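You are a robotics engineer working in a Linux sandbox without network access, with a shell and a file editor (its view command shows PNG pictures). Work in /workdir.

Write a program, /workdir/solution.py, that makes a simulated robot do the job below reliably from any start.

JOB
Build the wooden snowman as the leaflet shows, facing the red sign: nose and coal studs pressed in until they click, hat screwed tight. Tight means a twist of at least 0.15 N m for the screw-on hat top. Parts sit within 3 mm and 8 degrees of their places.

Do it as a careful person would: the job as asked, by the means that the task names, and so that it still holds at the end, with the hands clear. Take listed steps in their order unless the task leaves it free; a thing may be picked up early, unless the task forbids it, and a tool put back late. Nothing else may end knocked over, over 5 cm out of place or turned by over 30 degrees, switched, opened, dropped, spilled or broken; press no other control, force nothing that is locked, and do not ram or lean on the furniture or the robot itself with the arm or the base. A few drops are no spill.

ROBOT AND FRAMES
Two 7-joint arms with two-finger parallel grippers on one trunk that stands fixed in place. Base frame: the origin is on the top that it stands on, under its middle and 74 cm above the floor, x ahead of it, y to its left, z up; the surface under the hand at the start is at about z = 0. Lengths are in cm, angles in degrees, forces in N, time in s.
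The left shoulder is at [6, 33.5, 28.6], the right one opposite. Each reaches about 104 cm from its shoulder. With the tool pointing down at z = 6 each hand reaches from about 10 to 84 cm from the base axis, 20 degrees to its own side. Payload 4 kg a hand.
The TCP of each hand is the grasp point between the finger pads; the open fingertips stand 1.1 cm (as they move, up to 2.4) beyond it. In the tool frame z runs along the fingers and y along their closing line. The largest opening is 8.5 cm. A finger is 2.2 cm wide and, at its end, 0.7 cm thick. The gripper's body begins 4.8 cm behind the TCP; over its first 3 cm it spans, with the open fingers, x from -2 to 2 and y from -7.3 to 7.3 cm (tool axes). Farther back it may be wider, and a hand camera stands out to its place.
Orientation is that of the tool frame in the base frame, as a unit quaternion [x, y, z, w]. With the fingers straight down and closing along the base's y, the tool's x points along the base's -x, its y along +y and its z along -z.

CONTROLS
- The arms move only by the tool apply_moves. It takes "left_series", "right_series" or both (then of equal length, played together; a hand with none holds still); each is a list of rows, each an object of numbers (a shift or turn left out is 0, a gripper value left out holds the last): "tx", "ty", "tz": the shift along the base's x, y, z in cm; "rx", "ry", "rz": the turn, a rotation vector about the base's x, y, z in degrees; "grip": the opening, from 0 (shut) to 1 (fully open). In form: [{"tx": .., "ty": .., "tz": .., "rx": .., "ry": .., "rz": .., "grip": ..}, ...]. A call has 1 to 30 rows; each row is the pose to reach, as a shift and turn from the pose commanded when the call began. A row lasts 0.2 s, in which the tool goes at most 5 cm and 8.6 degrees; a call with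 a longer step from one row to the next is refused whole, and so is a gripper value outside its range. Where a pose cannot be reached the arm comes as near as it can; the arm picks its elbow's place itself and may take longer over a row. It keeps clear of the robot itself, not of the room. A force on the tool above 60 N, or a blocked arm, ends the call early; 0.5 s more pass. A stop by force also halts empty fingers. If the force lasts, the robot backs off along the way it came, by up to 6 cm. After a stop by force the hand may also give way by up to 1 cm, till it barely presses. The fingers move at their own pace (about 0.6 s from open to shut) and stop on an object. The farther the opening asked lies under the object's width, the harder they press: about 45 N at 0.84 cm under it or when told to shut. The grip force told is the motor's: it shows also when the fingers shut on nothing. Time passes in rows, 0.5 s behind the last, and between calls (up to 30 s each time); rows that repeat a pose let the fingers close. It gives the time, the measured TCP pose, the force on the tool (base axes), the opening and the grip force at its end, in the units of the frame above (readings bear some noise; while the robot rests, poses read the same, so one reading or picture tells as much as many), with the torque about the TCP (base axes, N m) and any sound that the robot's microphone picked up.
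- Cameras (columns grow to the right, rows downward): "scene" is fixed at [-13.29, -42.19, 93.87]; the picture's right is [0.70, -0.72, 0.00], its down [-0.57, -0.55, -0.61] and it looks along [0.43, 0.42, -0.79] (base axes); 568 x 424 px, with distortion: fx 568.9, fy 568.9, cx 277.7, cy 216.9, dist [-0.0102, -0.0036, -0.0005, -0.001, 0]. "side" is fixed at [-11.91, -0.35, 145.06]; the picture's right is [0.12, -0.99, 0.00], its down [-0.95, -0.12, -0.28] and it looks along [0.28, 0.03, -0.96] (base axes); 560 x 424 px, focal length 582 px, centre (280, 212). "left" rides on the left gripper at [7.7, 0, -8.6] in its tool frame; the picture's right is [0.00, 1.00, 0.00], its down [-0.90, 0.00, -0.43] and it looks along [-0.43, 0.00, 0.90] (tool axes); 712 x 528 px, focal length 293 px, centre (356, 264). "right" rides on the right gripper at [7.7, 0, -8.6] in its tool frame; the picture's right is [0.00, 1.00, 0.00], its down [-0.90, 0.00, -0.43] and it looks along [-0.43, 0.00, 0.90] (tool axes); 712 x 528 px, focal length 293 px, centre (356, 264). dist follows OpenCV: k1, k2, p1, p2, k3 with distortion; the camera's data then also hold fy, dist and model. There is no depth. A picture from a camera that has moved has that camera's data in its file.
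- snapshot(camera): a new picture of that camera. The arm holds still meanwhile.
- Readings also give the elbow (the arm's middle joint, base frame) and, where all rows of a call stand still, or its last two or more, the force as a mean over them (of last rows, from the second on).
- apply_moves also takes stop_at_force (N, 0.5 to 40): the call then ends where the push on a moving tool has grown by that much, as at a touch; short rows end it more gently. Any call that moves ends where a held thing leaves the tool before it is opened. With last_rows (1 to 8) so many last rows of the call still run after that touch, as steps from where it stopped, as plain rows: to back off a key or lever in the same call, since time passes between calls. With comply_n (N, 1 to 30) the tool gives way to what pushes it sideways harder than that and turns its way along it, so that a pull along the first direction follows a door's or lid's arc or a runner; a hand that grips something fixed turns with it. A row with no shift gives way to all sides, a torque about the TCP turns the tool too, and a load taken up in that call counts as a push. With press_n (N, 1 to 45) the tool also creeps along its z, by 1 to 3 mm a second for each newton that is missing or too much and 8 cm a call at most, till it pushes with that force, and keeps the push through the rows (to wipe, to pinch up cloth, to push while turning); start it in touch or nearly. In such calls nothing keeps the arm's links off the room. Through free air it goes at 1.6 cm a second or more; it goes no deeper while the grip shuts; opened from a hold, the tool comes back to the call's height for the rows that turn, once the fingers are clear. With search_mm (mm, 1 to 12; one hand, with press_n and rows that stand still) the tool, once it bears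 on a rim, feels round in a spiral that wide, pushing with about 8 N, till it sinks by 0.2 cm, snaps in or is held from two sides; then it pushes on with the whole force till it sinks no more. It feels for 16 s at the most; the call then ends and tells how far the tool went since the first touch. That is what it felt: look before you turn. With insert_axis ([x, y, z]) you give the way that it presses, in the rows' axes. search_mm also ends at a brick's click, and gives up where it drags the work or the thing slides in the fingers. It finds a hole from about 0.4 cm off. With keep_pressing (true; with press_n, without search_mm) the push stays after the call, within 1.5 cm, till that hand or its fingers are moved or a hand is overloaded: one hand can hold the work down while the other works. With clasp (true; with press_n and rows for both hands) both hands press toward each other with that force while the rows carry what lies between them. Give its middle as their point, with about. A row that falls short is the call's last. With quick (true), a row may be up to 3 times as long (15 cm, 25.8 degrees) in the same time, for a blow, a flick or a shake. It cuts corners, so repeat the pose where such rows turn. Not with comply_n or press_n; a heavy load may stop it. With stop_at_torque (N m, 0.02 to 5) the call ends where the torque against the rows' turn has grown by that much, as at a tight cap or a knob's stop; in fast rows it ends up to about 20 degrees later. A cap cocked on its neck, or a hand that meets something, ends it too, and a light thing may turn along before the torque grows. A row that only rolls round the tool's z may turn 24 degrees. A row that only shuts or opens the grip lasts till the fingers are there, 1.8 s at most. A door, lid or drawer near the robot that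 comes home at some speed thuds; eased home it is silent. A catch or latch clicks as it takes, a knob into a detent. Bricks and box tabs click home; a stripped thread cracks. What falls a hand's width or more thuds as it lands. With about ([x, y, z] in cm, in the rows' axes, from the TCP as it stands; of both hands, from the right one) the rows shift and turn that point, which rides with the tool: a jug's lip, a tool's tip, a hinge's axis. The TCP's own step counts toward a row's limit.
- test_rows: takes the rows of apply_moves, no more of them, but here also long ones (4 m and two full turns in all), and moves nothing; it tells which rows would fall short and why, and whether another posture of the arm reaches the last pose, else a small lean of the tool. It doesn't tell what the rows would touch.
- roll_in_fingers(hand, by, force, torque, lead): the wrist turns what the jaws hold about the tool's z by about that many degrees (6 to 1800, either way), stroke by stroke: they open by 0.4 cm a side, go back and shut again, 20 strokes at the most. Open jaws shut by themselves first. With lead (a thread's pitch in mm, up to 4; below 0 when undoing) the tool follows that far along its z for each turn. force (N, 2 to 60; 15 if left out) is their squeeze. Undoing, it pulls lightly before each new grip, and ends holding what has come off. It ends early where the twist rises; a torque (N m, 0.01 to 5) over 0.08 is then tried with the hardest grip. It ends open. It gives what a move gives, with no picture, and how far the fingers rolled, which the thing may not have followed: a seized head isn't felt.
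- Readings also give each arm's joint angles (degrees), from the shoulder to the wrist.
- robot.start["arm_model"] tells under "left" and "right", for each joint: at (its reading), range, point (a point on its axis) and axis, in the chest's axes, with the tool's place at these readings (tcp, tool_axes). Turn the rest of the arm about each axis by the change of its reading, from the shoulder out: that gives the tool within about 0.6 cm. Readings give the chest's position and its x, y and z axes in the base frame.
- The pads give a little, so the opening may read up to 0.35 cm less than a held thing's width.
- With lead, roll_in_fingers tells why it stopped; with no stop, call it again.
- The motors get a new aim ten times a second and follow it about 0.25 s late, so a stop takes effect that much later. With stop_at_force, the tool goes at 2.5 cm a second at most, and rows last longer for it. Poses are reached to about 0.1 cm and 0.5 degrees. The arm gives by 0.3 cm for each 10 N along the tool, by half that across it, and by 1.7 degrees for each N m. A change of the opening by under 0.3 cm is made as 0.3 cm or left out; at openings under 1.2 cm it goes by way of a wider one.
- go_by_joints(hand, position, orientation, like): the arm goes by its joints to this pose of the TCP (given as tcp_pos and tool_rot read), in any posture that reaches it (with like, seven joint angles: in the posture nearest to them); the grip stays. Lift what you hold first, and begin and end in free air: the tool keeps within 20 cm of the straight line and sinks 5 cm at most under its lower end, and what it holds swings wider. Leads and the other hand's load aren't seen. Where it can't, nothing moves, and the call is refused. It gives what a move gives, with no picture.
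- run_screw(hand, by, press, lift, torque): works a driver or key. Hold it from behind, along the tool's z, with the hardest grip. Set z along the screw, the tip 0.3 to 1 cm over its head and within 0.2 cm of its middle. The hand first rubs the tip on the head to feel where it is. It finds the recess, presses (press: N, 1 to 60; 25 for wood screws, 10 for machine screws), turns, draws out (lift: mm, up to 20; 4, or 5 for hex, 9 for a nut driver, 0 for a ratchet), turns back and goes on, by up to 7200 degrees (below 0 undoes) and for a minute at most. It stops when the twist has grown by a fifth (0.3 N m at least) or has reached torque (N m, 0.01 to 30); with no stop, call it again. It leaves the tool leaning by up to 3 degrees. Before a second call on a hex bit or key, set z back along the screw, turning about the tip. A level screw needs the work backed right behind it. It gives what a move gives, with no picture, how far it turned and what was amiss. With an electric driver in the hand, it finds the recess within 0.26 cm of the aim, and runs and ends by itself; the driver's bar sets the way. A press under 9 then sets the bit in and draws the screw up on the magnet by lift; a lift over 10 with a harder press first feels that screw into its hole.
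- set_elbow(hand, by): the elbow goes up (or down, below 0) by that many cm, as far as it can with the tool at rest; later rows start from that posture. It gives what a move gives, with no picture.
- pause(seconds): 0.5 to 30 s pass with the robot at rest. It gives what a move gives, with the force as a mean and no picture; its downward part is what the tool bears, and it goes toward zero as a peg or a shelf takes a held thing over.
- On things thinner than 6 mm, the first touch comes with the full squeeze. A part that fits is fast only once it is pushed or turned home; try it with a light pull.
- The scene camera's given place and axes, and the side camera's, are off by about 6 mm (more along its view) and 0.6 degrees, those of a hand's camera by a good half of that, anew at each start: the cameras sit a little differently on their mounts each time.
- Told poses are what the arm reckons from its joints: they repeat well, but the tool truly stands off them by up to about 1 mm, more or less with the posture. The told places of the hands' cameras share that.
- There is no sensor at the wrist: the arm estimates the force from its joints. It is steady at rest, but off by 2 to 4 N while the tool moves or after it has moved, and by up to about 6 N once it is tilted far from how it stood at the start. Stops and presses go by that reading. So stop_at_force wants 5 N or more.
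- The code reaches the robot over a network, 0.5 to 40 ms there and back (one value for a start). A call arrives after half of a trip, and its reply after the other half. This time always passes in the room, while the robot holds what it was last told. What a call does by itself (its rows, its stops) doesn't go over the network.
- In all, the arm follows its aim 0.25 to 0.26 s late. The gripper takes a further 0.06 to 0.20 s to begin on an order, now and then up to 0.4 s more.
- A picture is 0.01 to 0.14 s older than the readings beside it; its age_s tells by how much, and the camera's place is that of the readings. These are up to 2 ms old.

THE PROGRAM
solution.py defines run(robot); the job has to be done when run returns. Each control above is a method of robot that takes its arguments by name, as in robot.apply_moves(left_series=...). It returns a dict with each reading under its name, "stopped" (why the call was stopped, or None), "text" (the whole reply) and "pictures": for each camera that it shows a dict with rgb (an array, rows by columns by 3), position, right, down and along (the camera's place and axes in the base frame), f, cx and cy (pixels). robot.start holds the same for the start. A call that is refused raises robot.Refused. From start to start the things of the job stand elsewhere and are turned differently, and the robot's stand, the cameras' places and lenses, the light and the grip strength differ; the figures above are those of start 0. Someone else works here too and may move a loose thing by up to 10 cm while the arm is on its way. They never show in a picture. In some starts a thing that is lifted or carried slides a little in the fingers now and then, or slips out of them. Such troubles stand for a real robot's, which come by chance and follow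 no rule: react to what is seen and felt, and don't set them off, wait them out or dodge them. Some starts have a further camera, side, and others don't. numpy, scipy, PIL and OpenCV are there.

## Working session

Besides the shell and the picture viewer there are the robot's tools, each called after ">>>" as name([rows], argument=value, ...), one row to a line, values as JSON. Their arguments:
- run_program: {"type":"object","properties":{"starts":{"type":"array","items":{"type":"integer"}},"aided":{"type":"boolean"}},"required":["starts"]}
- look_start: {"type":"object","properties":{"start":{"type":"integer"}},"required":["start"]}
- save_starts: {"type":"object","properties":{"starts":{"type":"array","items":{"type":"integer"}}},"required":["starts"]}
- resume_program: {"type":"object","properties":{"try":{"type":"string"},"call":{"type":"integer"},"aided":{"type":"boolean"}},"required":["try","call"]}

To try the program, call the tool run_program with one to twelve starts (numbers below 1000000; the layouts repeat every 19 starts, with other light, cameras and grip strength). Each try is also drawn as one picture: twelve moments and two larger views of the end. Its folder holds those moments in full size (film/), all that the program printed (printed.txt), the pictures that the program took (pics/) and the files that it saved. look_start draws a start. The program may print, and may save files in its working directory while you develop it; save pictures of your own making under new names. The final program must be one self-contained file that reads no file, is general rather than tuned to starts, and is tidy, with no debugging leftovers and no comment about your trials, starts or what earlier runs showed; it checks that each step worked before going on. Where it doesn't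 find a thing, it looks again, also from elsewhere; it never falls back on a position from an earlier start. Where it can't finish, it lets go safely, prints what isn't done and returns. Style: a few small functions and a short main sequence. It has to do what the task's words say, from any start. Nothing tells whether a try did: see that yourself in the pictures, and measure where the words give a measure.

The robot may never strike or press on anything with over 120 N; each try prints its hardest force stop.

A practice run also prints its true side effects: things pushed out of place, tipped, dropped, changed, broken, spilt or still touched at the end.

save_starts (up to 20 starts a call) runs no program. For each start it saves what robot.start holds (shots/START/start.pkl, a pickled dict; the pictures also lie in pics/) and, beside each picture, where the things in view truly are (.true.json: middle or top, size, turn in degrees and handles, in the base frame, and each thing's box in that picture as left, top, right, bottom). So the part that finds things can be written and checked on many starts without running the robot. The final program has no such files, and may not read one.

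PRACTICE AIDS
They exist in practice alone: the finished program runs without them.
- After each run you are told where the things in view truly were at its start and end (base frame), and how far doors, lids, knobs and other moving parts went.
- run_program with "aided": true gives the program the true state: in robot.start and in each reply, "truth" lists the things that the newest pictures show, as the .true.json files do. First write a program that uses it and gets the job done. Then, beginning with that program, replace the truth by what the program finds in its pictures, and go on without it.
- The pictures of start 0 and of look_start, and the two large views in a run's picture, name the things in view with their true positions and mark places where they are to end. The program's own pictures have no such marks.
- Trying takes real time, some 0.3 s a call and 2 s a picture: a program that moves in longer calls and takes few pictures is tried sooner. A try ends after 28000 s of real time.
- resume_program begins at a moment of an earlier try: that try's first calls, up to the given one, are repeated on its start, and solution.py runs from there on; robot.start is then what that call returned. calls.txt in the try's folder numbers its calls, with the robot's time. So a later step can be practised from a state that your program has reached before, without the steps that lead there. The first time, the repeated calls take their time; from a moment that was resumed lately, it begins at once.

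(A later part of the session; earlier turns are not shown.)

```bash
cd /workdir/src; cat a_geom.py b_robot.py f_1look.py
```

```text
"""Builds the wooden snowman of the leaflet, one part at a time, by the two hand cameras.

Lengths are in cm and angles in degrees; a pose is a 4 x 4 matrix in the base frame.
Every part has its own z along its axis, and the stand and the balls face along their x.
"""
import copy
import itertools
from collections import Counter, namedtuple
from functools import partial

import cv2
import numpy as np
from numpy.linalg import inv, norm
from scipy.spatial.transform import Rotation


class Trouble(Exception):
    """A step did not go as it should."""


# ---------------------------------------------------------------- poses

X, Y, Z = np.eye(3)
SAME = np.eye(4)


def unit(v):
    return np.asarray(v, float) / (norm(v, axis=-1, keepdims=True) + 1e-12)


def pose_of(place, axes):
    pose = np.zeros(np.broadcast_shapes(np.shape(place)[:-1], np.shape(axes)[:-2]) + (4, 4))
    pose[..., :3, :3], pose[..., :3, 3], pose[..., 3, 3] = axes, place, 1
    return pose


def shift(*v):
    return pose_of(v[0] if len(v) == 1 else v, np.eye(3))


def turn(axis, degrees):
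    vector = np.multiply.outer(np.asarray(degrees, float), axis)
    axes = Rotation.from_rotvec(vector.reshape(-1, 3), degrees=True).as_matrix()
    return pose_of(np.zeros(3), axes.reshape(vector.shape + (3,)))


def apply(pose, points):
    return np.asarray(points) @ pose[:3, :3].T + pose[:3, 3]


def carried(poses, points):
    return points @ poses[:, :3, :3].swapaxes(1, 2) + poses[:, None, :3, 3]


def rotation_vector(pose):
    return Rotation.from_matrix(pose[..., :3, :3]).as_rotvec(degrees=True)


def heading(v):
    return np.degrees(np.arctan2(v[1], v[0]))


def angle(a, b):
    return np.degrees(np.arccos(np.clip(unit(a) @ unit(b), -1, 1)))


def differ(a, b, cm, degrees):
    return norm(a[:3, 3] - b[:3, 3]) > cm or norm(rotation_vector(a @ inv(b))) > degrees


def lean(yaw, tilt):
    """The tool pointing down, then tilted; a positive tilt lowers its camera."""
    return turn(Z, yaw) @ turn(Y, 180 - np.asarray(tilt))


def chain(a, b, radius, gap=None):
    """Spheres (x, y, z, radius) along a line."""
    count = int(norm(np.subtract(b, a)) / (gap or radius)) + 2
    return np.c_[np.linspace(a, b, count), np.full(count, radius)]


def placed(pose, spheres):
    return np.c_[apply(pose, spheres[:, :3]), spheres[:, 3]]


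# ---------------------------------------------------------------- the robot's build

SIDE = dict(left=1, right=-1)
UPPER_ARM, FOREARM, HAND = 42.1, 31.4, 31.0
JOINT_LIMITS = np.array([125, 100, 175, 145, 175, 117, 175])
JOINT_EFFORT = np.array([1.5, 1.5, 1, 1, 1.2, 1.5, 0.5])
OPEN, PAD = 8.5, 1.1
CAMERA = np.array([7.685, 0, -8.607])
TRUNK = np.vstack(
    [[[0, 0, 1.5, 5.6], [0, 0, 6, 4.8]], chain([-0.5, 0, 10], [-18, 0, 83], 2.3)]
    + [chain([-11, y, 9.4], [6.3, y, 9.4], 1.2) for y in (-1.6, 0, 1.6)]
    + [chain([6, y, 0], [6, y, 28.6], 5.1, 3) for y in (-33, 33)])
HAND_BODY = np.array([[0, 0, -1, 3.7], [0, 3.5, -6, 4], [0, -3.5, -6, 4], [6, 0, -12, 5]], float)


def shoulder(hand):
    return np.array([6, 33 * SIDE[hand], 28.6])


def fingertip(width):
    """How far the fingertips stand beyond the TCP at this opening."""
    return np.sqrt(5.715 ** 2 - (width / 2 - 0.49) ** 2) - 3.25


def hand_boxes(width):
    """Rounded boxes (middle, half size, radius) in the tool frame, the four of the fingertips first."""
    tip, half = fingertip(width), width / 2
    out = max(6.2, half + 3.1)
    link = (half + 3.1 + out) / 4
    finger = [(0, half + .38, tip - 1.9, PAD, .38, 1.9, 0), (0, half + 1.05, tip - 2.2, 1, .35, 1.6, 0),
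              (0, half + 1.7, tip - 4.35, 1.7, 1.4, .95, 0),
              (0, link + half / 2 + .15, tip - 5.9, 2, link - half / 2 - .15, .9, 0)]
    body = [(0, 0, -7.2, 2, out, 2.4, 0), (0, 0, -18, 0, 0, 7, 3.9), (8.1, 0, -9.6, .6, .4, .6, 1.1),
            (5.4, 0, -11, 1.5, 0, .4, .5), (5.8, 0, -14.6, 1.2, 3.5, .5, 1.2),
            (-4.2, 0, -9.85, 1.1, 1.6, 1.85, 0), (0, 0, -HAND, 0, 0, 0, 6)]
    return np.array([(x, side * y, *rest) for x, y, *rest in finger for side in (1, -1)] + body, float)


def hand_gaps(tools, width, spheres):
    """For each tool pose and box: the room to the spheres, and the height over the table."""
    boxes, axes, place = hand_boxes(width), tools[:, :3, :3], tools[:, :3, 3]
    height = axes[:, 2] @ boxes[:, :3].T + place[:, 2:] - abs(axes[:, 2]) @ boxes[:, 3:6].T - boxes[:, 6]
    local = (spheres[:, :3] - place[:, None]) @ axes
    near = (abs(local - [2, 0, -17]) - spheres[:, 3:] < [11.5, 10.5, 23]).all(-1)
    tool, sphere = np.nonzero(near)
    outside = np.maximum(abs(local[near][:, None] - boxes[:, :3]) - boxes[:, 3:6], 0)
    room = np.full(height.shape, 3.0)
    np.minimum.at(room, tool, norm(outside, axis=-1) - spheres[sphere, 3:] - boxes[:, 6])
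    return room, height


def link_gap(a, b, spheres):
    """The room between each line from a to b and the spheres."""
    line, offset = (b - a)[..., None, :], spheres[:, :3] - a[..., None, :]
    along = np.clip((offset * line).sum(-1) / (line * line).sum(-1), 0, 1)
    return (norm(offset - along[..., None] * line, axis=-1) - spheres[:, 3]).min(-1)


def arm_gap(hand, tools, elbow, wrist, spheres):
    """The room that the upper arm and the forearm have, also from the hand."""
    top = np.broadcast_to(shoulder(hand), elbow.shape)
    spheres = spheres[(spheres[:, 2] + spheres[:, 3] > 9) & (norm(spheres[:, :2] - shoulder(hand)[:2], axis=1) > 1)]
    spheres = spheres[np.unique(spheres[:, :3] // 2, axis=0, return_index=True)[1]]
    gaps = [link_gap(top, elbow, spheres) - 6.5, link_gap(elbow, wrist, spheres) - 6, elbow[..., 2] - 12]
    for x, z, radius in ((0, -3, 6), (5, -12, 6)):
        offset = tools[..., :3, :] @ [x, 0, z, 1] - top
        along = np.clip((offset * (elbow - top)).sum(-1, keepdims=True) / UPPER_ARM ** 2, 0, 1)
        gaps.append(norm(offset - along * (elbow - top), axis=-1) - radius - 5)
    return np.min(gaps, axis=0)


def euler_zyz(axes, flip):
    sign = np.where(flip, -1.0, 1.0)
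    return np.degrees(np.stack([np.arctan2(sign * axes[..., 1, 2], sign * axes[..., 0, 2]),
                                sign * np.arccos(np.clip(axes[..., 2, 2], -1, 1)),
                                np.arctan2(sign * axes[..., 2, 1], -sign * axes[..., 2, 0])], -1))


def joint_signs(hand):
    return np.array([-1, 0, 1, 0, 1, 0, 1]) * SIDE[hand] + [0, 1, 0, 1, 0, 1, 0]


def posture(hand, tools, swivel, flip):
    """Joint angles, elbow and wrist for tool poses, the elbow swung that far from its highest place."""
    axes = tools[..., :3, :3]
    wrist = tools[..., :3, 3] - HAND * axes[..., 2]
    reach = norm(wrist - shoulder(hand), axis=-1, keepdims=True)
    out = (wrist - shoulder(hand)) / reach
    cosine = np.clip((UPPER_ARM ** 2 + reach ** 2 - FOREARM ** 2) / (2 * UPPER_ARM * reach), -1, .9999)
    up, swivel = unit(Z - out[..., 2:] * out), np.radians(swivel)
    upper = cosine * out + np.sqrt(1 - cosine ** 2) * (np.cos(swivel) * up + np.sin(swivel) * np.cross(out, up))
    elbow = shoulder(hand) + UPPER_ARM * upper
    fore = unit(wrist - elbow)
    hinge = unit(np.cross(upper, fore))
    first = np.stack([np.cross(hinge, upper), hinge, upper], -1)
    second = np.stack([np.cross(hinge, fore), hinge, fore], -2)
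    bend = np.degrees(np.arccos(np.clip((upper * fore).sum(-1, keepdims=True), -1, 1)))
    joints = [euler_zyz(first, first[..., 2, 0] > 0), bend, euler_zyz(second @ axes * [-1, -1, 1], flip)]
    return np.concatenate(joints, -1) * joint_signs(hand), elbow, wrist


def forward(hand, joints):
    """Tool pose, elbow and wrist at these joint angles."""
    q = np.moveaxis(joints * joint_signs(hand), -1, 0)
    elbow = shift(shoulder(hand)) @ turn(Z, q[0]) @ turn(Y, q[1]) @ turn(Z, q[2]) @ shift(0, 0, UPPER_ARM)
    wrist = elbow @ turn(Y, q[3]) @ shift(0, 0, FOREARM)
    tool = wrist @ turn(Z, q[4]) @ turn(Y, q[5]) @ turn(Z, q[6] + 180) @ shift(0, 0, HAND)
    return tool, elbow[..., :3, 3], wrist[..., :3, 3]


def joint_margin(joints):
    """About how many degrees a posture is from a joint's end or a stretched elbow."""
    return np.minimum(((JOINT_LIMITS - abs(joints)) * [2, 1, 9, 2.5, 1, 1.5, 1]).min(-1), joints[..., 3] - 22)


def best_postures(hand, paths, spheres, near):
    """For each path of tool poses: its best posture's merit (below 0: none) and first joint angles."""
    merit, start = np.full(len(paths), -1.0), np.zeros((len(paths), 7))
    for swivel in (0, -15, 15, -30, 30, -45, 45, -60, 60):
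        room = None
        for flip in (False, True):
            joints, elbow, wrist = posture(hand, paths, swivel, flip)
            margin = np.minimum(joint_margin(joints), 2 * (abs(joints[..., 5]) - 8)).min(1)
            margin = np.minimum(margin, 90 - abs(np.diff(joints[..., 4:], axis=1)).max((1, 2)))
            effort = 0.1 * abs(swivel) + 0.02 * abs(joints[:, 0] - near) @ JOINT_EFFORT
            if not ((margin > 5) & (1 - effort / 50 > merit)).any():
                continue
            room = arm_gap(hand, paths, elbow, wrist, spheres).min(1) if room is None else room
            margin = np.minimum(margin, 6 * room)
            value = np.where(margin > 5, np.maximum(np.minimum(margin, 25) / 25 - effort / 50, 0.01), -1)
            better = value > merit
            merit[better], start[better] = value[better], joints[better, 0]
    return merit, start


def nearest_posture(hand, tool, near):
    """The joint angles for a tool pose that are most like the given ones; None if it is out of reach."""
    swivels = np.arange(-100, 101, 5.0)[:, None]
    tools = np.broadcast_to(tool, (len(swivels), 4, 4))
    joints = np.vstack([posture(hand, tools, swivels, flip)[0] for flip in (False, True)])
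    twin = joints * [1, -1, 1, 1, 1, 1, 1] - np.sign(joints) * [180, 0, 180, 0, 0, 0, 0]
    joints = np.vstack([joints, twin])
    joints = joints[joint_margin(joints) > -5]
    return joints[np.argmin((joints - near) ** 2 @ JOINT_EFFORT)] if len(joints) else None


# ---------------------------------------------------------------- how things look

Piece = namedtuple('Piece', 'colour points facing', defaults=[None])
Patch = namedtuple('Patch', 'far thing piece pixels', defaults=[None])
MOUNT = shift(CAMERA) @ turn(Y, -25.5) @ turn(Z, 90)
BEAD = np.vstack([ring(np.cos(up), np.sin(up), 8) for up in np.linspace(-1.3, 1.3, 5)])

# Each colour against the table's: mean and spread of log(red / green), log(blue / green) and log(green).
COLOURS = dict(
    table=((0, 0, -.05), (.04, .035, .28)),
    white=((.2, .09, .15), (.045, .06, .22)),
    grey=((.19, .11, -.5), (.05, .06, .2)),
    black=((.09, .06, -1.22), (.1, .08, .32)),
    red=((1.15, .15, -1), (.38, .07, .55)),
    orange=((.76, -.48, -.35), (.1, .18, .3)),
    wood=((.39, -.2, -.15), (.06, .07, .38)),
    brown=((.47, -.33, -1.1), (.12, .12, .28)),
    straw=((.37, -.53, -.4), (.07, .13, .3)),
    fir=((-.38, -.27, -.55), (.14, .07, .28)))
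# No edge shows against the same colour, but wood on wood has one, and black on the fingers has none.
MERGES = dict(wood=(), black=('black', 'limb'))


def block(*sides):
    return np.array(np.meshgrid(*sides), float).reshape(len(sides), -1).T


def turned(colour, *profile):
    return Piece(colour, np.vstack([ring(r, z, int(20 + 5 * r)) for z, r in np.reshape(profile, (-1, 2))]))


def spot(pose, radius):
    return Piece('hole', apply(pose, ring(radius, 0, 16)), pose[:3, 2])


def shapes():
    """The convex pieces of each thing, with the marks that are on them."""
    shape = {name: [turned(*piece) for piece in pieces] for name, pieces in PROFILES.items()}
    shape['board'] = [Piece('wood', block((-10.5, 10.5), (-5.2, 5.2), (0, PLATE)))]
    shape['leaflet'] = [Piece('white', apply(LEAFLET, block((-21, 21), (-14.85, 14.85), 0)))]
    shape['stand'] += [Piece('red', block((4.16, 5.84), (-3.04, 3.04), PLATE), Z)]
    shape['stand'] += [spot(shift(*SEATS[name].pose[:2, 3], PLATE - .05), .33) for name in ('broom', 'tree')]
    for ball, (_, height) in BALLS.items():
        shape[ball] += [spot(socket(ball) @ shift(-.09 * Z), .33)]
        shape[ball] += [spot(end @ shift(-.16 * Z), .47) for end in (shift(height * Z), turn(Y, 180))]
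    shape['middle'] += [spot(socket('middle', yaw, 35) @ shift(-.09 * Z), .33) for yaw in (90, -90)]
    shape['head'] += [spot(socket('head', yaw, 24), .2) for yaw in (24, -24)]
    return shape


SHAPES = shapes()


def balanced(rgb, table):
    """The picture in shares of the table's colour, and that colour; the old one where little table shows."""
    pixels = rgb[::4, ::4].reshape(-1, 3) + 1.0
    red, green, blue = pixels.T
    cloth = pixels[(abs(red / green - 0.8) < 0.11) & (abs(blue / green - 0.84) < 0.1) & (green > 70)]
    if len(cloth) > 1000:
        table = np.median(cloth[cloth[:, 1] >= np.median(cloth[:, 1])], axis=0)
    return cv2.GaussianBlur((rgb / table).astype(np.float32), (0, 0), 0.6), table


def likeness(image, glare):
    """How surely (0 to 255) each pixel has each colour; in a glare it may be redder than it looks.

    Shaded white and glossy black look grey, and a hole is a dark dip.
    """
    red, green, blue = np.moveaxis(np.log(image + 0.08), -1, 0)
    odds = {}
    for name, (mean, spread) in COLOURS.items():
        tones = np.where(glare, np.maximum(red - green, mean[0]), red - green), blue - green, green
        misfit = sum(((tone - m) / s) ** 2 for tone, m, s in zip(tones, mean, spread))
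        odds[name] = (1 + misfit / 6) ** -4.5 / np.float32(np.prod(spread))
    total = sum(odds.values()) + 0.05
    like = {name: odds[name] / total for name in odds}
    dip = cv2.morphologyEx(green, cv2.MORPH_BLACKHAT, np.ones((27, 27)))
    like.update(white=like['white'] + 0.7 * like['grey'], black=like['black'] + 0.7 * (like['grey'] + like['brown']),
                steel=like['white'] + like['grey'] + like['black'], wood=like['wood'] + like['brown'] + like['straw'],
                orange=like['orange'] + like['brown'], hole=np.clip(2 * dip - 0.4, 0, 1))
    return {name: (255 * share).round().astype(np.uint8) for name, share in like.items()}


def sample(image, pixels):
    """An image's values at places given as (column, row)."""
    flat = np.reshape(pixels, (-1, 2)).astype(np.float32)
    rows = np.resize(flat, (len(flat) // 512 + 1, 512, 2))
    values = cv2.remap(image, rows, None, cv2.INTER_NEAREST if image.dtype == np.int16 else cv2.INTER_LINEAR)
    return values.reshape(-1, *image.shape[2:])[:len(flat)].reshape(np.shape(pixels)[:-1] + image.shape[2:])


def sunk(cell, thing):
    """The height on a thing's axis up to which its rod or peg is hidden in other things."""
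    if thing.name == 'stand':
        return max((SEATS[name].pose[2, 3] + length(name) for name, part in cell.things.items()
                    if part.base is thing and name in ON_ROD), default=0)
    if thing.base and thing.name not in ON_ROD and SEATS[thing.name].base in cell.things:
        offset = (inv(cell.seat(thing.name)) @ thing.pose)[:3, 3]
        return (SEATS[thing.name].depth - offset[2]) * (norm(offset[:2]) < 0.6)
    on_board = thing.base is None and kind(thing.name) in ON_BOARD and thing.pose[2, 2] > 0.9
    return PLATE - thing.pose[2, 3] if on_board else 0


def layers_of(cell, thing, eye):
    """A thing's pieces where they are, with their distances; wide flat ones count as behind all else."""
    pose, floor, layers = thing.pose, sunk(cell, thing), []
    for colour, points, facing in SHAPES[kind(thing.name)]:
        if facing is not None:
            if unit(eye - apply(pose, points[0])) @ pose[:3, :3] @ facing > 0.35 and cell.eyes.roll_doubt(thing) < 15:
                layers.append(Patch(layers[0].far - 0.001, thing, Piece(colour, apply(pose, points), facing)))
            continue
        wide = np.ptp(points[:, 0]) > 12
        if wide or points[:, 2].max() > floor:
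            points = apply(pose, points if wide else np.maximum(points, [-np.inf, -np.inf, floor]))
            layers.append(Patch(norm(points.mean(0) - eye) + 100 * wide, thing, Piece(colour, points)))
    return layers


class Picture:
    """What a hand's camera saw, and where the robot's limbs were then."""

    def __init__(self, cell, arm, lens):
        shot = cell.robot.snapshot(camera=arm.hand)['pictures'][arm.hand]
        self.arm, self.lens, self.joints = arm, lens, {each: each.joints for each in cell.arms}
        self.tool = pose_of(shot['position'], np.transpose([shot['right'], shot['down'], shot['along']])) @ inv(MOUNT)
        self.focus, self.centre = shot['f'], np.array([shot['cx'], shot['cy']]) - 0.5
        self.image, lens.table = balanced(shot['rgb'], lens.table)
        self.like = likeness(self.image, shot['rgb'][..., 0] >= 250)
        arm.bias = shift(self.tool[:3, 3] - arm.reading[:3, 3])
        self.limbs = [sphere[:3] + sphere[3] * BEAD for sphere in TRUNK]
        for each in cell.arms:
            _, elbow, wrist = forward(each.hand, each.joints)
            self.limbs += [apply(each.pose, box[:3] + block(*[(-half, half) for half in box[3:6] + box[6]]))
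                           for box in hand_boxes(each.width)[:9 if each is arm else None]]
            places = np.r_[np.linspace(shoulder(each.hand), elbow, 8), np.linspace(elbow, wrist, 6)]
            self.limbs += [place + 5.5 * BEAD for place in places]
        self.draw(cell)

    def project(self, points):
        """Pixels and depths."""
        local = apply(inv(self.camera), points)
        return local[..., :2] / np.maximum(local[..., 2:], 0.3) * self.focus + self.centre, local[..., 2]

    def within(self, pixels, depths):
        return (abs(pixels - self.centre) < self.centre - 4).all(-1) & (depths > 7)

    def in_front(self, points):
        """A convex piece without what lies behind the camera."""
        depths = (points - self.eye) @ self.camera[:3, 2] - 1.5
        front = depths > 0
        shares = depths[front, None, None] / (depths[front, None, None] - depths[~front, None])
        return np.r_[points[front], (points[front, None] + shares * (points[~front] - points[front, None])).reshape(-1, 3)]

    def draw(self, cell):
        """Lists the known pieces from back to front, and works out which of them each pixel should show."""
        self.camera = self.tool @ self.arm.local @ self.lens.local
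        self.eye = self.camera[:3, 3]
        layers = [Patch(norm(points.mean(0) - self.eye), None, Piece('limb', points)) for points in self.limbs]
        layers += [layer for thing in cell.things.values() for layer in layers_of(cell, thing, self.eye)]
        self.patches, self.shown = [Patch(np.inf, None, Piece('table', None))], np.zeros(self.image.shape[:2], np.int16)
        for layer in sorted(layers, key=lambda layer: -layer.far):
            piece = layer.piece._replace(points=self.in_front(layer.piece.points))
            pixels = self.project(piece.points)[0]
            if len(pixels) and (pixels.max(0) > 0).all() and (pixels.min(0) < 2 * self.centre).all():
                outline = cv2.convexHull(np.clip(pixels, -9000, 9000).round().astype(np.int32))
                cv2.fillConvexPoly(self.shown, outline, len(self.patches))
                if layer.thing is None:
                    cv2.polylines(self.shown, [outline], True, len(self.patches), 5)
                self.patches.append(layer._replace(piece=piece, pixels=pixels))

    def explained(self, colour):
        """Which patches have that colour, or any colour."""
        return np.array([False] + [patch.piece.colour in (colour, 'limb') for patch in self.patches[1:]])

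    def evidence(self, colour, points):
        """How much of a colour shows at these points, and whether that tells anything about something new there."""
        pixels, depths = self.project(points)
        far = np.array([0 if patch.thing and patch.thing.name == 'leaflet' else patch.far for patch in self.patches])
        far[self.explained(colour)] = 0
        plain = far[sample(self.shown, pixels)] > norm(points - self.eye, axis=-1)
        return sample(self.like[colour], pixels) / 255, plain & self.within(pixels, depths)

    def showing(self, thing, points):
        """The pixels of these points, and whether that thing (None: the table) should show there."""
        pixels, depths = self.project(points)
        own = np.array([patch.thing is thing and patch.piece.colour != 'limb' for patch in self.patches])
        return pixels, own[sample(self.shown, pixels)] & self.within(pixels, depths)

    def colouring(self, thing, colours=tuple(COLOURS)):
        """Whether enough of a thing should show to judge it, and what shares of that have its colours and the table's."""
        area = whole = own = bare = 1e-9
        for index, patch in enumerate(self.patches):
            if patch.thing is thing and patch.piece.colour in colours:
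                there = self.shown == index
                area, whole = area + there.sum(), whole + cv2.contourArea(cv2.convexHull(patch.pixels.astype(np.float32)))
                own, bare = own + self.like[patch.piece.colour][there].sum(), bare + self.like['table'][there].sum()
        return area > 30 + 0.2 * whole and norm(thing.pose[:3, 3] - self.eye) > 9, own / area / 255, bare / area / 255

    def rim(self, index):
        """Points on a patch's outline that are in plain view, with their pixels and outward directions."""
        patch = self.patches[index]
        loop = cv2.convexHull(patch.pixels.astype(np.float32), returnPoints=False)[:, 0]
        loop = np.r_[loop, loop[0]]
        sides = np.diff(patch.pixels[loop], axis=0)
        gone = np.r_[0, np.cumsum(norm(sides, axis=1))]
        at = np.linspace(0, gone[-1], int(np.clip(gone[-1] / 3, 10, 150)) + 2)[1:-1]
        points = np.transpose([np.interp(at, gone, column) for column in patch.piece.points[loop].T])
        out = unit(sides[np.clip(np.searchsorted(gone, at) - 1, 0, len(sides) - 1)] @ [[0, -1], [1, 0]])
        pixels, depths = self.project(points)
        inner, outer = sample(self.shown, pixels - 1.5 * out), sample(self.shown, pixels + 2.5 * out)
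        merging = np.array([other.piece.colour in MERGES.get(patch.piece.colour, [patch.piece.colour])
                            for other in self.patches])
        clear = (inner == index) & (outer < index) & ~merging[outer] & self.within(pixels, depths)
        return points[clear], pixels[clear], out[clear]

    def edges(self, colour, pixels, out, reach):
        """How far out from each pixel that colour ends, within a reach, and how plain the edge is."""
        steps = np.arange(-reach.max() - 3, reach.max() + 3.1, 0.5)
        line = pixels[:, None] + steps[:, None] * out[:, None]
        image, like, steps = sample(self.image, line), sample(self.like[colour], line) / 255, steps[6:-6]
        slope = norm(image[:, 7:-5] ** 2 - image[:, 5:-7] ** 2, axis=-1)
        contrast = norm(np.sqrt(image[:, 8:-4] + 0.05) - np.sqrt(image[:, 4:-8] + 0.05), axis=-1)
        ends = (like[:, :-12] + like[:, 2:-10] - like[:, 10:-2] - like[:, 12:]) / 2
        peak = np.pad((slope[:, 1:-1] >= slope[:, :-2]) & (slope[:, 1:-1] >= slope[:, 2:]), ((0, 0), (1, 1)))
        plain = peak * np.minimum(contrast / 0.2, 1) * np.clip(ends + 0.35, 0, 1)
        best = np.argmax(plain * np.exp(-(steps / reach[:, None]) ** 2) * (1 + contrast), axis=1)
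        before, top, after = (slope[np.arange(len(best)), np.clip(best + i, 0, len(steps) - 1)] for i in (-1, 0, 1))
        nudge = np.clip((after - before) / (4 * top - 2 * before - 2 * after + 1e-6), -1, 1)
        return steps[best] + 0.5 * nudge, plain[np.arange(len(best)), best]
```

```bash
cd /workdir/dev; cat t34.py; echo ------; cat t35.py; echo -----; cat rp.py; echo ----; cat t32.py; ls -la /tmp/*.pkl 2>/dev/null | tail -5
```

```text
import rp
from rp import *
rp.log=lambda *a:None
def share(pictures,at,r):
    n=s=0
    for p in pictures:
        px,bare=p.showing(None,at*(X+Y)+ring(r,0,12)); n+=bare.sum(); s+=(bare*sample(p.like['table'],px)/255).sum()
    return (s+3)/(n+3)
runs=sorted(p[:-13] for p in glob.glob('/workdir/runs/02[2-9]*/look_006.pkl'))[int(sys.argv[2])::2]; out=[]
for run in runs:
    try:
        cell,d,arm=cell_at(run,1)
        for k in range(1,7): d=load(run,k); cell.eyes.look(feed(cell,d))
    except Exception as e: print(run,'skip',repr(e)[:50]); continue
    rec={}; old=rp.locate
    def loc(cell,pictures,name,handled):
        f=old(cell,pictures,name,handled)
        if f.pose is not None:
            at=apply(f.pose,length(name)/2*Z) if name in PARTS else f.pose[:3,3]
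            rec[name]=(f.merit,at,[share(pictures,at,r) for r in (2.5,3.5,4.5)])
        return f
    rp.locate=loc; cell.eyes.find(6); first=dict(rec); pics=cell.eyes.pictures[-6:]
    for p in pics: p.draw(cell)
    rec={}
    for n in ('nose','stud1','hat','scarf','brim','twig1','tree','broom'): loc(cell,pics,n,False)
    rp.locate=old
    T=[t for k in range(1,7) for t in true_poses(load(run,k)['reply']['truth'])]
    out.append((run[-12:],first,rec,[(n,np.array(t['centre'])) for n,_,t in T],list(cell.things)))
pickle.dump(out,open('/tmp/t34_%s_%s.pkl'%(sys.argv[1],sys.argv[2]),'wb'))
------
import pickle,sys,numpy as np
np.set_printoptions(precision=2,suppress=True,linewidth=200)
R=sum([pickle.load(open('/tmp/t34_%s_%d.pkl'%(sys.argv[1],i),'rb')) for i in (0,1)],[]); print(len(R))
for n in 'stand big middle head brim scarf hat tree broom twig1 twig2 nose stud1 stud2'.split():
    good=[];bad=[]
    for run,first,rec,T,have in R:
        for src,tag in ((first,'1'),(rec,'2')):
            if n in src:
                m,at,s=src[n]; e=min([np.linalg.norm(at-c) for k,c in T if k==n.rstrip('12')]+[99])
                (good if e<1.5 and tag=='1' else bad).append((m,*s,*at[:2],int(run[-3:].strip('t_r')),int(tag)))
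    g=np.array(good); print(n,len(g),'merit',np.percentile(g[:,0],[0,5,50]),'share min',g[:,1:4].min(0),'5%',np.percentile(g[:,1:4],5,axis=0))
    for b in sorted(bad,reverse=True)[:4 if n=='nose' else 1]:
        if b[0]>1.3: print('     false',np.array(b))
-----
"""Replay of logged looks with the current source."""
import sys, glob, pickle, time, os, numpy as np
sys.path.insert(0, '/workdir/dev')
from PIL import Image
import vis
src = ''.join(open(f).read() + '\n' for f in sorted(glob.glob('/workdir/src/[a-z]_*.py'))) + open('/workdir/dev/log.py').read().split('_look = Eyes.look')[0]
SRC = f'/tmp/rp_src{os.getpid()}.py'; open(SRC, 'w').write(src); exec(compile(src, SRC, 'exec'))
log = print
def rundir(r): return r if '/' in r else glob.glob('/workdir/runs/' + r.replace(':', '_start'))[0]
def load(run, k):
    d = pickle.load(open(rundir(run) + '/look_%03d.pkl' % k, 'rb'))
    f = sorted((x for x in glob.glob(rundir(run) + '/pics/*.png') if not os.path.basename(x).startswith('000')), key=lambda x: int(os.path.basename(x).split('_')[0]))[k - 1:]
    p = d['reply']['pictures'][d['hand']]; assert d['hand'] in f[0]
    d['file'] = f[0]; p['rgb'] = np.array(Image.open(f[0]).convert('RGB')); return d
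class Tape:
    class Refused(Exception): pass
    def __init__(s, d): s.start = s.r = d['reply']; s.n = 0
    def snapshot(s, camera): return s.r
def cell_at(run, k):
    d = load(run, k); cell = Cell(Tape(d)); restore(cell, d['before']); return cell, d, cell.arms[d['hand'] == 'right']
def feed(cell, d):
    cell.robot.r = d['reply']
    for a in cell.arms: a.note(d['reply'])
    return cell.arms[d['hand'] == 'right']
def overlay(cell, pic, zoom=2, box=None, dots=True):
    im = cv2.resize((pic.image * pic.lens.table).clip(0, 255).astype(np.uint8), None, fx=zoom, fy=zoom, interpolation=cv2.INTER_CUBIC)
    pic.draw(cell)
    for k, p in enumerate(pic.patches[1:], 1):
        if p.thing is None or not dots: continue
        for q in pic.rim(k)[1]: cv2.circle(im, tuple((((q + .5) * zoom - .5) * 16).round().astype(int).tolist()), 12, (255, 0, 255), -1, cv2.LINE_AA, 4)
    return im[box[1] * zoom:box[3] * zoom, box[0] * zoom:box[2] * zoom] if box else im
def around(pic, point, half):
    u, v = np.clip(pic.project(np.array(point))[0], half, [712 - half, 528 - half]).astype(int); return u - half, v - half, u + half, v + half
def tiles(ims, cols):
    ims = list(ims) + [ims[0] * 0] * (-len(ims) % cols)
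    return np.vstack([np.hstack(ims[i:i + cols]) for i in range(0, len(ims), cols)])
if __name__ == '__main__':
    # rp.py run out thing half zoom cols looks...
    run, out, name, half, zoom, cols = sys.argv[1:7]; ims = []
    for k in map(int, sys.argv[7:]):
        cell, d, arm = cell_at(run, k); at = apply(cell.things[name].pose, MIDDLE.get(kind(name), 0) * Z) if name in cell.things else cell.seat(name)[:3, 3]
        pic = Picture(cell, arm, cell.eyes.lenses[arm]); cell.eyes.refine(pic, ("board", *PARTS))
        im = overlay(cell, pic, int(zoom), around(pic, at, int(half)) if int(half) else None).copy(); cv2.putText(im, str(k), (4, 18), 0, .6, (255, 255, 0), 2); ims.append(im)
    vis.save(out, tiles(ims, int(cols)))
----
from rp import *
# t32.py run out x,y,z half zoom cols looks... : crops round a point
run,out,p,half,zoom,cols=sys.argv[1:7]; at=np.array(eval(p),float); ims=[]
for k in map(int,sys.argv[7:]):
    cell,d,arm=cell_at(run,k); pic=Picture(cell,arm,cell.eyes.lenses[arm])
    im=overlay(cell,pic,int(zoom),around(pic,at,int(half))).copy(); cv2.putText(im,str(k),(4,18),0,.6,(255,255,0),2); ims.append(im)
vis.save(out,tiles(ims,int(cols)))
-rw-r--r-- 1 agent agent    65680 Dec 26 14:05 /tmp/route_4_2.pkl
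-rw-r--r-- 1 agent agent    65356 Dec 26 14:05 /tmp/route_5_1.pkl
-rw-r--r-- 1 agent agent    65356 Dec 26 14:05 /tmp/route_5_2.pkl
-rw-r--r-- 1 agent agent    65679 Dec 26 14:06 /tmp/route_7_1.pkl
-rw-r--r-- 1 agent agent    65679 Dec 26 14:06 /tmp/route_7_2.pkl
```

```bash
cd /workdir/dev; cat log.py; cat build.sh; cat /tmp/bash_jobs.1000/b3a3add1b5fc/rc
```

```text
# ================================================================ DEV ONLY
import pickle, time, os
np.set_printoptions(precision=2, suppress=True, linewidth=220)
NAMES = {'snowman stand': 'stand', 'big snowball': 'big', 'middle snowball': 'middle', 'snowman head': 'head', 'knitted scarf ring': 'scarf', 'top hat brim': 'brim', 'twig arm': 'twig', 'little fir tree': 'tree', 'toy broom': 'broom', 'screw-on hat top': 'hat', 'carrot nose': 'nose', 'coal stud': 'stud', 'peg board': 'board', 'snowman leaflet': 'leaflet'}
MIDDLE = dict(stud=1, nose=1.8, twig=3.05, broom=4.4, tree=3.55, hat=1.2, brim=.55, scarf=.45, big=2.7, middle=2.25, head=1.85, stand=9.3, board=.9)
def true_poses(truth):
    P = []
    for t in truth:
        n = NAMES.get(t['name'])
        if not n: continue
        c = np.array(t['centre'], float); a = t['yaw']
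        if n in ('stand', 'big', 'middle', 'head'): T = shift(c[0], c[1], t['foot_top_z'][0]) @ turn(Z, a - 90)
        elif n == 'stud': T = shift(c) @ turn(Z, a + 180) @ turn(Y, 180 - t['tilt']) @ shift(0, 0, -1)
        elif n == 'nose': T = shift(c) @ turn(Z, a) @ turn(Y, t['tilt']) @ shift(0, 0, -1.8)
        elif n == 'leaflet': T = shift(c[0], c[1], 0) @ turn(Z, a) @ shift(0, -9.65, 0)
        else: T = shift(c[0], c[1], t['foot_top_z'][0]) @ turn(Z, a)
        P.append((n, T, t))
    return P
LOGFILE = 'log.txt'
def log(*a):
    open(LOGFILE, 'a').write(' '.join(str(x) for x in a) + '\n')
class Spy:
    def __init__(s, robot):
        s.robot, s.n, s.start, s.Refused, s.last = robot, 0, robot.start, robot.Refused, robot.start
    def __getattr__(s, name):
        def call(**kw):
            s.n += 1
            try: r = getattr(s.robot, name)(**kw)
            except s.Refused as e:
                log(f'[{s.n}] {name} REFUSED {e}'); raise
            s.last = r
            if name == 'snapshot': return r
            h = kw.get('hand') or ('left' if 'left_series' in kw else 'right'); g = lambda k: np.array(r[h + '_' + k])
            opt = {k: v for k, v in kw.items() if k in ('stop_at_force', 'press_n', 'search_mm', 'by', 'stop_at_torque')}
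            if 'like' in kw: opt = 'dq %d' % abs(g('joint angles') - kw['like']).max()
            ex = {k: v for k, v in r.items() if not k.startswith(('left_', 'right_', 'chest', 'left joints', 'right joints', 'stopped', 'stops so')) and k not in ('text', 'truth', 'pictures', 't')}
            log(f"[{s.n}] {r['t']:.0f}s", name[:5], h[0], g('tcp_pos'), 'F', g('contact_force'), 'w', g('gripper_width'), g('joint angles').round().astype(int), opt or '', ex or '', (r['stopped'] or '')[:90], 'REACH' if 'out of reach' in r['text'] else '')
            return r
        return call
def traced(f):
    def g(cell, *a, **k):
        log('>>', f.__name__, *[x for x in a if isinstance(x, str)])
        try: return f(cell, *a, **k)
        except Trouble as e:
            if not hasattr(e, 'told'): log('!!', f.__name__, e)
            e.told = 1; raise
    g.__name__ = f.__name__
    return g
for _n in 'survey search face inspect take put_down set_aside set_up fetch insert straighten click_in hold_stand screw_tight clear_away nudge'.split():
    if _n in globals(): globals()[_n] = traced(globals()[_n])
_plan_transfer = plan_transfer
def plan_transfer(cell, part, goal, holds):
    t = time.process_time(); p = _plan_transfer(cell, part, goal, holds)
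    log('   plan', part.name, part.pose[:3, 3], goal.pose[:3, 3], None if p is None else (p[0].arm.hand, round(float(p[0].value), 2), 'h', p[2].height, 'tilt %.0f' % angle(-p[1][:3, 2], Z), 'cam', 'low' if p[1][2, 0] < 0 else 'high'), '%.1fs' % (time.process_time() - t))
    return p
_reach = reach
def reach(cell, way, width, purpose):
    if way: log('   way', purpose, way.arm.hand, round(float(way.value), 2), 'z', way.path[-1][:3, 2], 'x', way.path[-1][:3, 0])
    return _reach(cell, way, width, purpose)
def state_of(cell):
    key = lambda b: getattr(b, 'hand', None) or getattr(b, 'name', None)
    return dict(things={n: (key(t.base), t.local) for n, t in cell.things.items()}, handled={n: key(t.base) for n, t in cell.eyes.kit.items()}, doubt=cell.eyes.doubt.astype(np.float32), clutter=cell.clutter, site=cell.site, fastened=set(cell.fastened), ghosts=dict(cell.ghosts), riders=dict(cell.eyes.riders),
                arms={a.hand: dict(local=a.local, bias=a.bias, held_width=a.held_width, way_out=a.way_out, course=a.course, attempts=a.attempts) for a in cell.arms}, lenses={l.name: dict(local=l.local, table=l.table, joints=l.joints) for l in cell.eyes.lenses.values()})
def restore(cell, s):
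    bases = {**{a.hand: a for a in cell.arms}, **cell.eyes.kit, None: None}; cell.things.clear()
    for n, b in s['handled'].items(): cell.eyes.kit[n].base = bases[b]
    for n, (b, local) in s['things'].items():
        t = cell.things[n] = cell.eyes.kit[n]; t.base, t.local = bases[b], local
    cell.eyes.doubt, cell.clutter, cell.site, cell.fastened = s['doubt'].astype(float), s['clutter'], s['site'], set(s['fastened'])
    cell.ghosts, cell.eyes.riders = s.get('ghosts', {}), s.get('riders', {})
    for a in cell.arms: a.__dict__.update(s['arms'][a.hand]); cell.eyes.lenses[a].__dict__.update(s['lenses'][a.hand])
def errors(cell, truth):
    E = {}
    for m, t in cell.things.items():
        C = [(apply(t.pose, MIDDLE[n] * Z) - tr['centre'], T, tr) for n, T, tr in true_poses(truth) if n == kind(m) and n in MIDDLE]
        if C:
            d, T, tr = min(C, key=lambda c: norm(c[0]))
            if norm(d) < 2.5 or kind(m) not in ('stud', 'twig') or len(C) > 1:
                E[m] = d, (heading(t.pose[:, 0]) - heading(T[:, 0]) + 180) % 360 - 180 if m in ('stand', *BALLS) else angle(t.pose[:3, 2], Z) - (180 - tr['tilt'] if kind(m) == 'stud' else tr['tilt'])
    return E
_look = Eyes.look
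OPS, DEPTH = [], [0]
def recorded(f):
    def g(s, *a, **k):
        if not DEPTH[0]: OPS.append((f.__name__, [('node', getattr(x, 'hand', None) or x.name) if isinstance(x, (Arm, Thing)) else x for x in a], k))
        DEPTH[0] += 1
        try: return f(s, *a, **k)
        finally: DEPTH[0] -= 1
    return g
for _n in 'put forget unsettle stir find orient swap'.split(): setattr(Eyes, _n, recorded(getattr(Eyes, _n)))
def spied_look(s, arm, *expected):
    cell = s.cell; before = state_of(cell); s.k = getattr(s, 'k', 0) + 1
    log(f'[{cell.robot.n + 1}] look {s.k}', arm.hand, *expected[:2])
    ops = OPS[:]; OPS.clear(); DEPTH[0] += 1
    try: _look(s, arm, *expected)
    finally:
        DEPTH[0] -= 1
        r = {**arm.reply, **cell.robot.last}
        if 'pictures' in r and arm.hand in r['pictures']:
            r['pictures'] = {arm.hand: {k: v for k, v in r['pictures'][arm.hand].items() if k != 'rgb'}}
            pickle.dump(dict(before=before, ops=ops, reply=r, hand=arm.hand, expected=expected, call=cell.robot.n), open('look_%03d.pkl' % s.k, 'wb'))
        if 'truth' in r:
            E = errors(cell, r['truth']); ref = E.get('stand', [0 * Z])[0]; out = []
            for m, (d, a) in E.items():
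                t = cell.things[m]; d = d - ref * (t.base is not None)
                if t.base in cell.arms or m in expected[:2] or norm(d) > .3 or abs(a) > 4 and (m not in BALLS or s.roll_doubt(t) < 15): out.append(f"{m}{'*' * (t.base in cell.arms)}{d}{a:.0f}")
            if out: log('     err', *out)
Eyes.look = spied_look
_run = run
_next_step, T0 = next_step, time.time()
def next_step(cell):
    if time.time() - T0 > 4500 and LOGFILE == 'log.txt': print('DEV TIME CAP'); return None
    return _next_step(cell)
def run(robot):
    t, w = time.process_time(), time.time()
    try: _run(Spy(robot))
    finally: log('cpu', time.process_time() - t, 'real', time.time() - w)
#!/bin/bash
# build.sh dev|final
cd /workdir
python - "$1" <<'PY'
import glob,sys
s='\n\n'.join(open(f).read().strip('\n')+'\n' for f in sorted(glob.glob('src/[a-z]_*.py')))
if sys.argv[1]=='dev': s+=open('dev/log.py').read()
else: s=''.join(l for l in s.splitlines(True) if '# DEBUG' not in l)
compile(s,'solution.py','exec'); open('solution.py','w').write(s); print(len(s.splitlines()),'lines')
PYcat: /tmp/bash_jobs.1000/b3a3add1b5fc/rc: No such file or directory
```

```bash
cd /workdir/dev; export OMP_NUM_THREADS=1; python t32.py 029:413 /tmp/a.png 44.8,17.2,0.7 110 2 2 169 170 >/dev/null; python t32.py 029:412 /tmp/b.png 44,-0.6,1.7 70 3 2 130 131 138 152 > /dev/null; ls /tmp/a.png /tmp/b.png; grep -n '!!' /workdir/runs/029_start413/log.txt | tail -12; grep -n '!!' /workdir/runs/029_start412/log.txt | tail -12
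```

```text
/tmp/a.png
/tmp/b.png
1265:!! insert the tree did not go in
1302:!! put_down not where it should be: tree
1391:!! take the part slipped out of the fingers
1623:!! insert the part slipped out of the fingers
1641:!! search the twig is not in sight
1677:!! search the twig is not in sight
1765:!! nudge there is no way to get at the twig
1842:!! nudge there is no way to get at the twig
1918:!! nudge there is no way to get at the twig
1993:!! nudge there is no way to get at the twig
1188:!! insert the part slipped out of the fingers
1200:!! search the twig is not in sight
1238:!! search the twig is not in sight
1250:!! search the twig is not in sight
1286:!! search the twig is not in sight
1328:!! search the twig is not in sight
1418:!! nudge there is no way to get at the twig
1493:!! nudge there is no way to get at the twig
```

View /tmp/a.png

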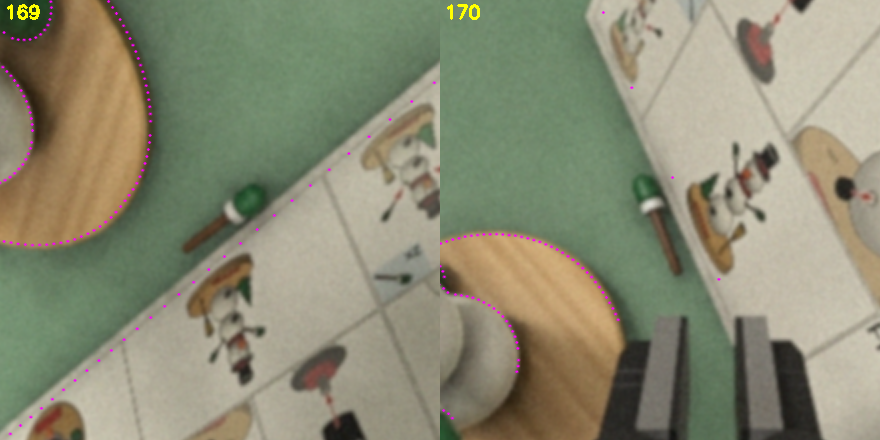

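View /tmp/b.png

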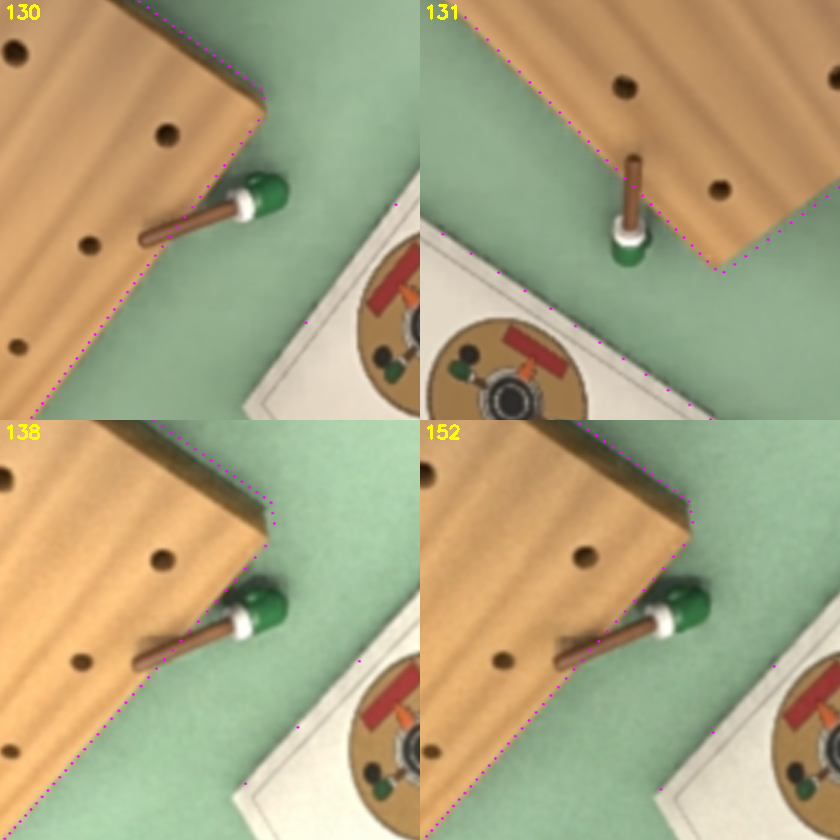

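```bash
cd /workdir; ls dev; grep -l '>> nudge' runs/*/log.txt | while read f; do echo $f $(grep -c '>> nudge' $f) noway $(grep -c '!! nudge there is no way' $f); done; grep -l 'restore(' dev/*; cat /tmp/bash_jobs.1000/b3a3add1b5fc/rc /tmp/bash_jobs.1000/b3a3add1b5fc/stdout
```

```text
a.png
aided_eyes.py
b.png
base.py
build.sh
cal.py
colours.py
colplot.py
core0.py
ctx.py
data.py
dry.py
dryall.sh
exp1.py
exp2.py
exp3.py
exp4.py
exp5.py
exp6.py
expc.py
lay.png
lay.py
leaf1.png
leaf2.png
log.py
m.png
mem.py
mont.py
one.py
ov.txt
overview.py
pres.py
replay.py
resid.py
rp.py
sceneA.png
sceneB.png
show.py
sideA.png
sideB.png
sitemap.py
stats.py
sub.py
t.py
t2.py
t20.py
t21.py
t22.py
t23.py
t24.py
t25.py
t26.py
t27.py
t28.py
t29.py
t3.py
t30.py
t31.py
t32.py
t33.py
t34.py
t35.py
t4.py
t5.py
t6.py
t7.py
t8.py
tfind.py
unwrap.py
v
vis.py
runs/021_start202/log.txt 1 noway 0
runs/021_start204/log.txt 5 noway 5
runs/022_start302/log.txt 1 noway 0
runs/022_start303/log.txt 1 noway 0
runs/022_start305/log.txt 1 noway 0
runs/022_start306/log.txt 3 noway 0
runs/022_start309/log.txt 1 noway 0
runs/022_start310/log.txt 1 noway 0
runs/026_start312/log.txt 1 noway 0
runs/026_start316/log.txt 4 noway 4
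runs/026_start320/log.txt 1 noway 0
runs/026_start321/log.txt 1 noway 0
runs/027_start312/log.txt 1 noway 0
runs/027_start324/log.txt 1 noway 0
runs/027_start330/log.txt 2 noway 0
runs/029_start400/log.txt 1 noway 0
runs/029_start407/log.txt 1 noway 0
runs/029_start412/log.txt 2 noway 2
runs/029_start413/log.txt 4 noway 4
runs/029_start414/log.txt 5 noway 5
runs/029_start416/log.txt 1 noway 0
runs/029_start418/log.txt 1 noway 0
dev/log.py
dev/rp.py
dev/t25.py
grep: dev/v: Is a directory
cat: /tmp/bash_jobs.1000/b3a3add1b5fc/rc: No such file or directory
```

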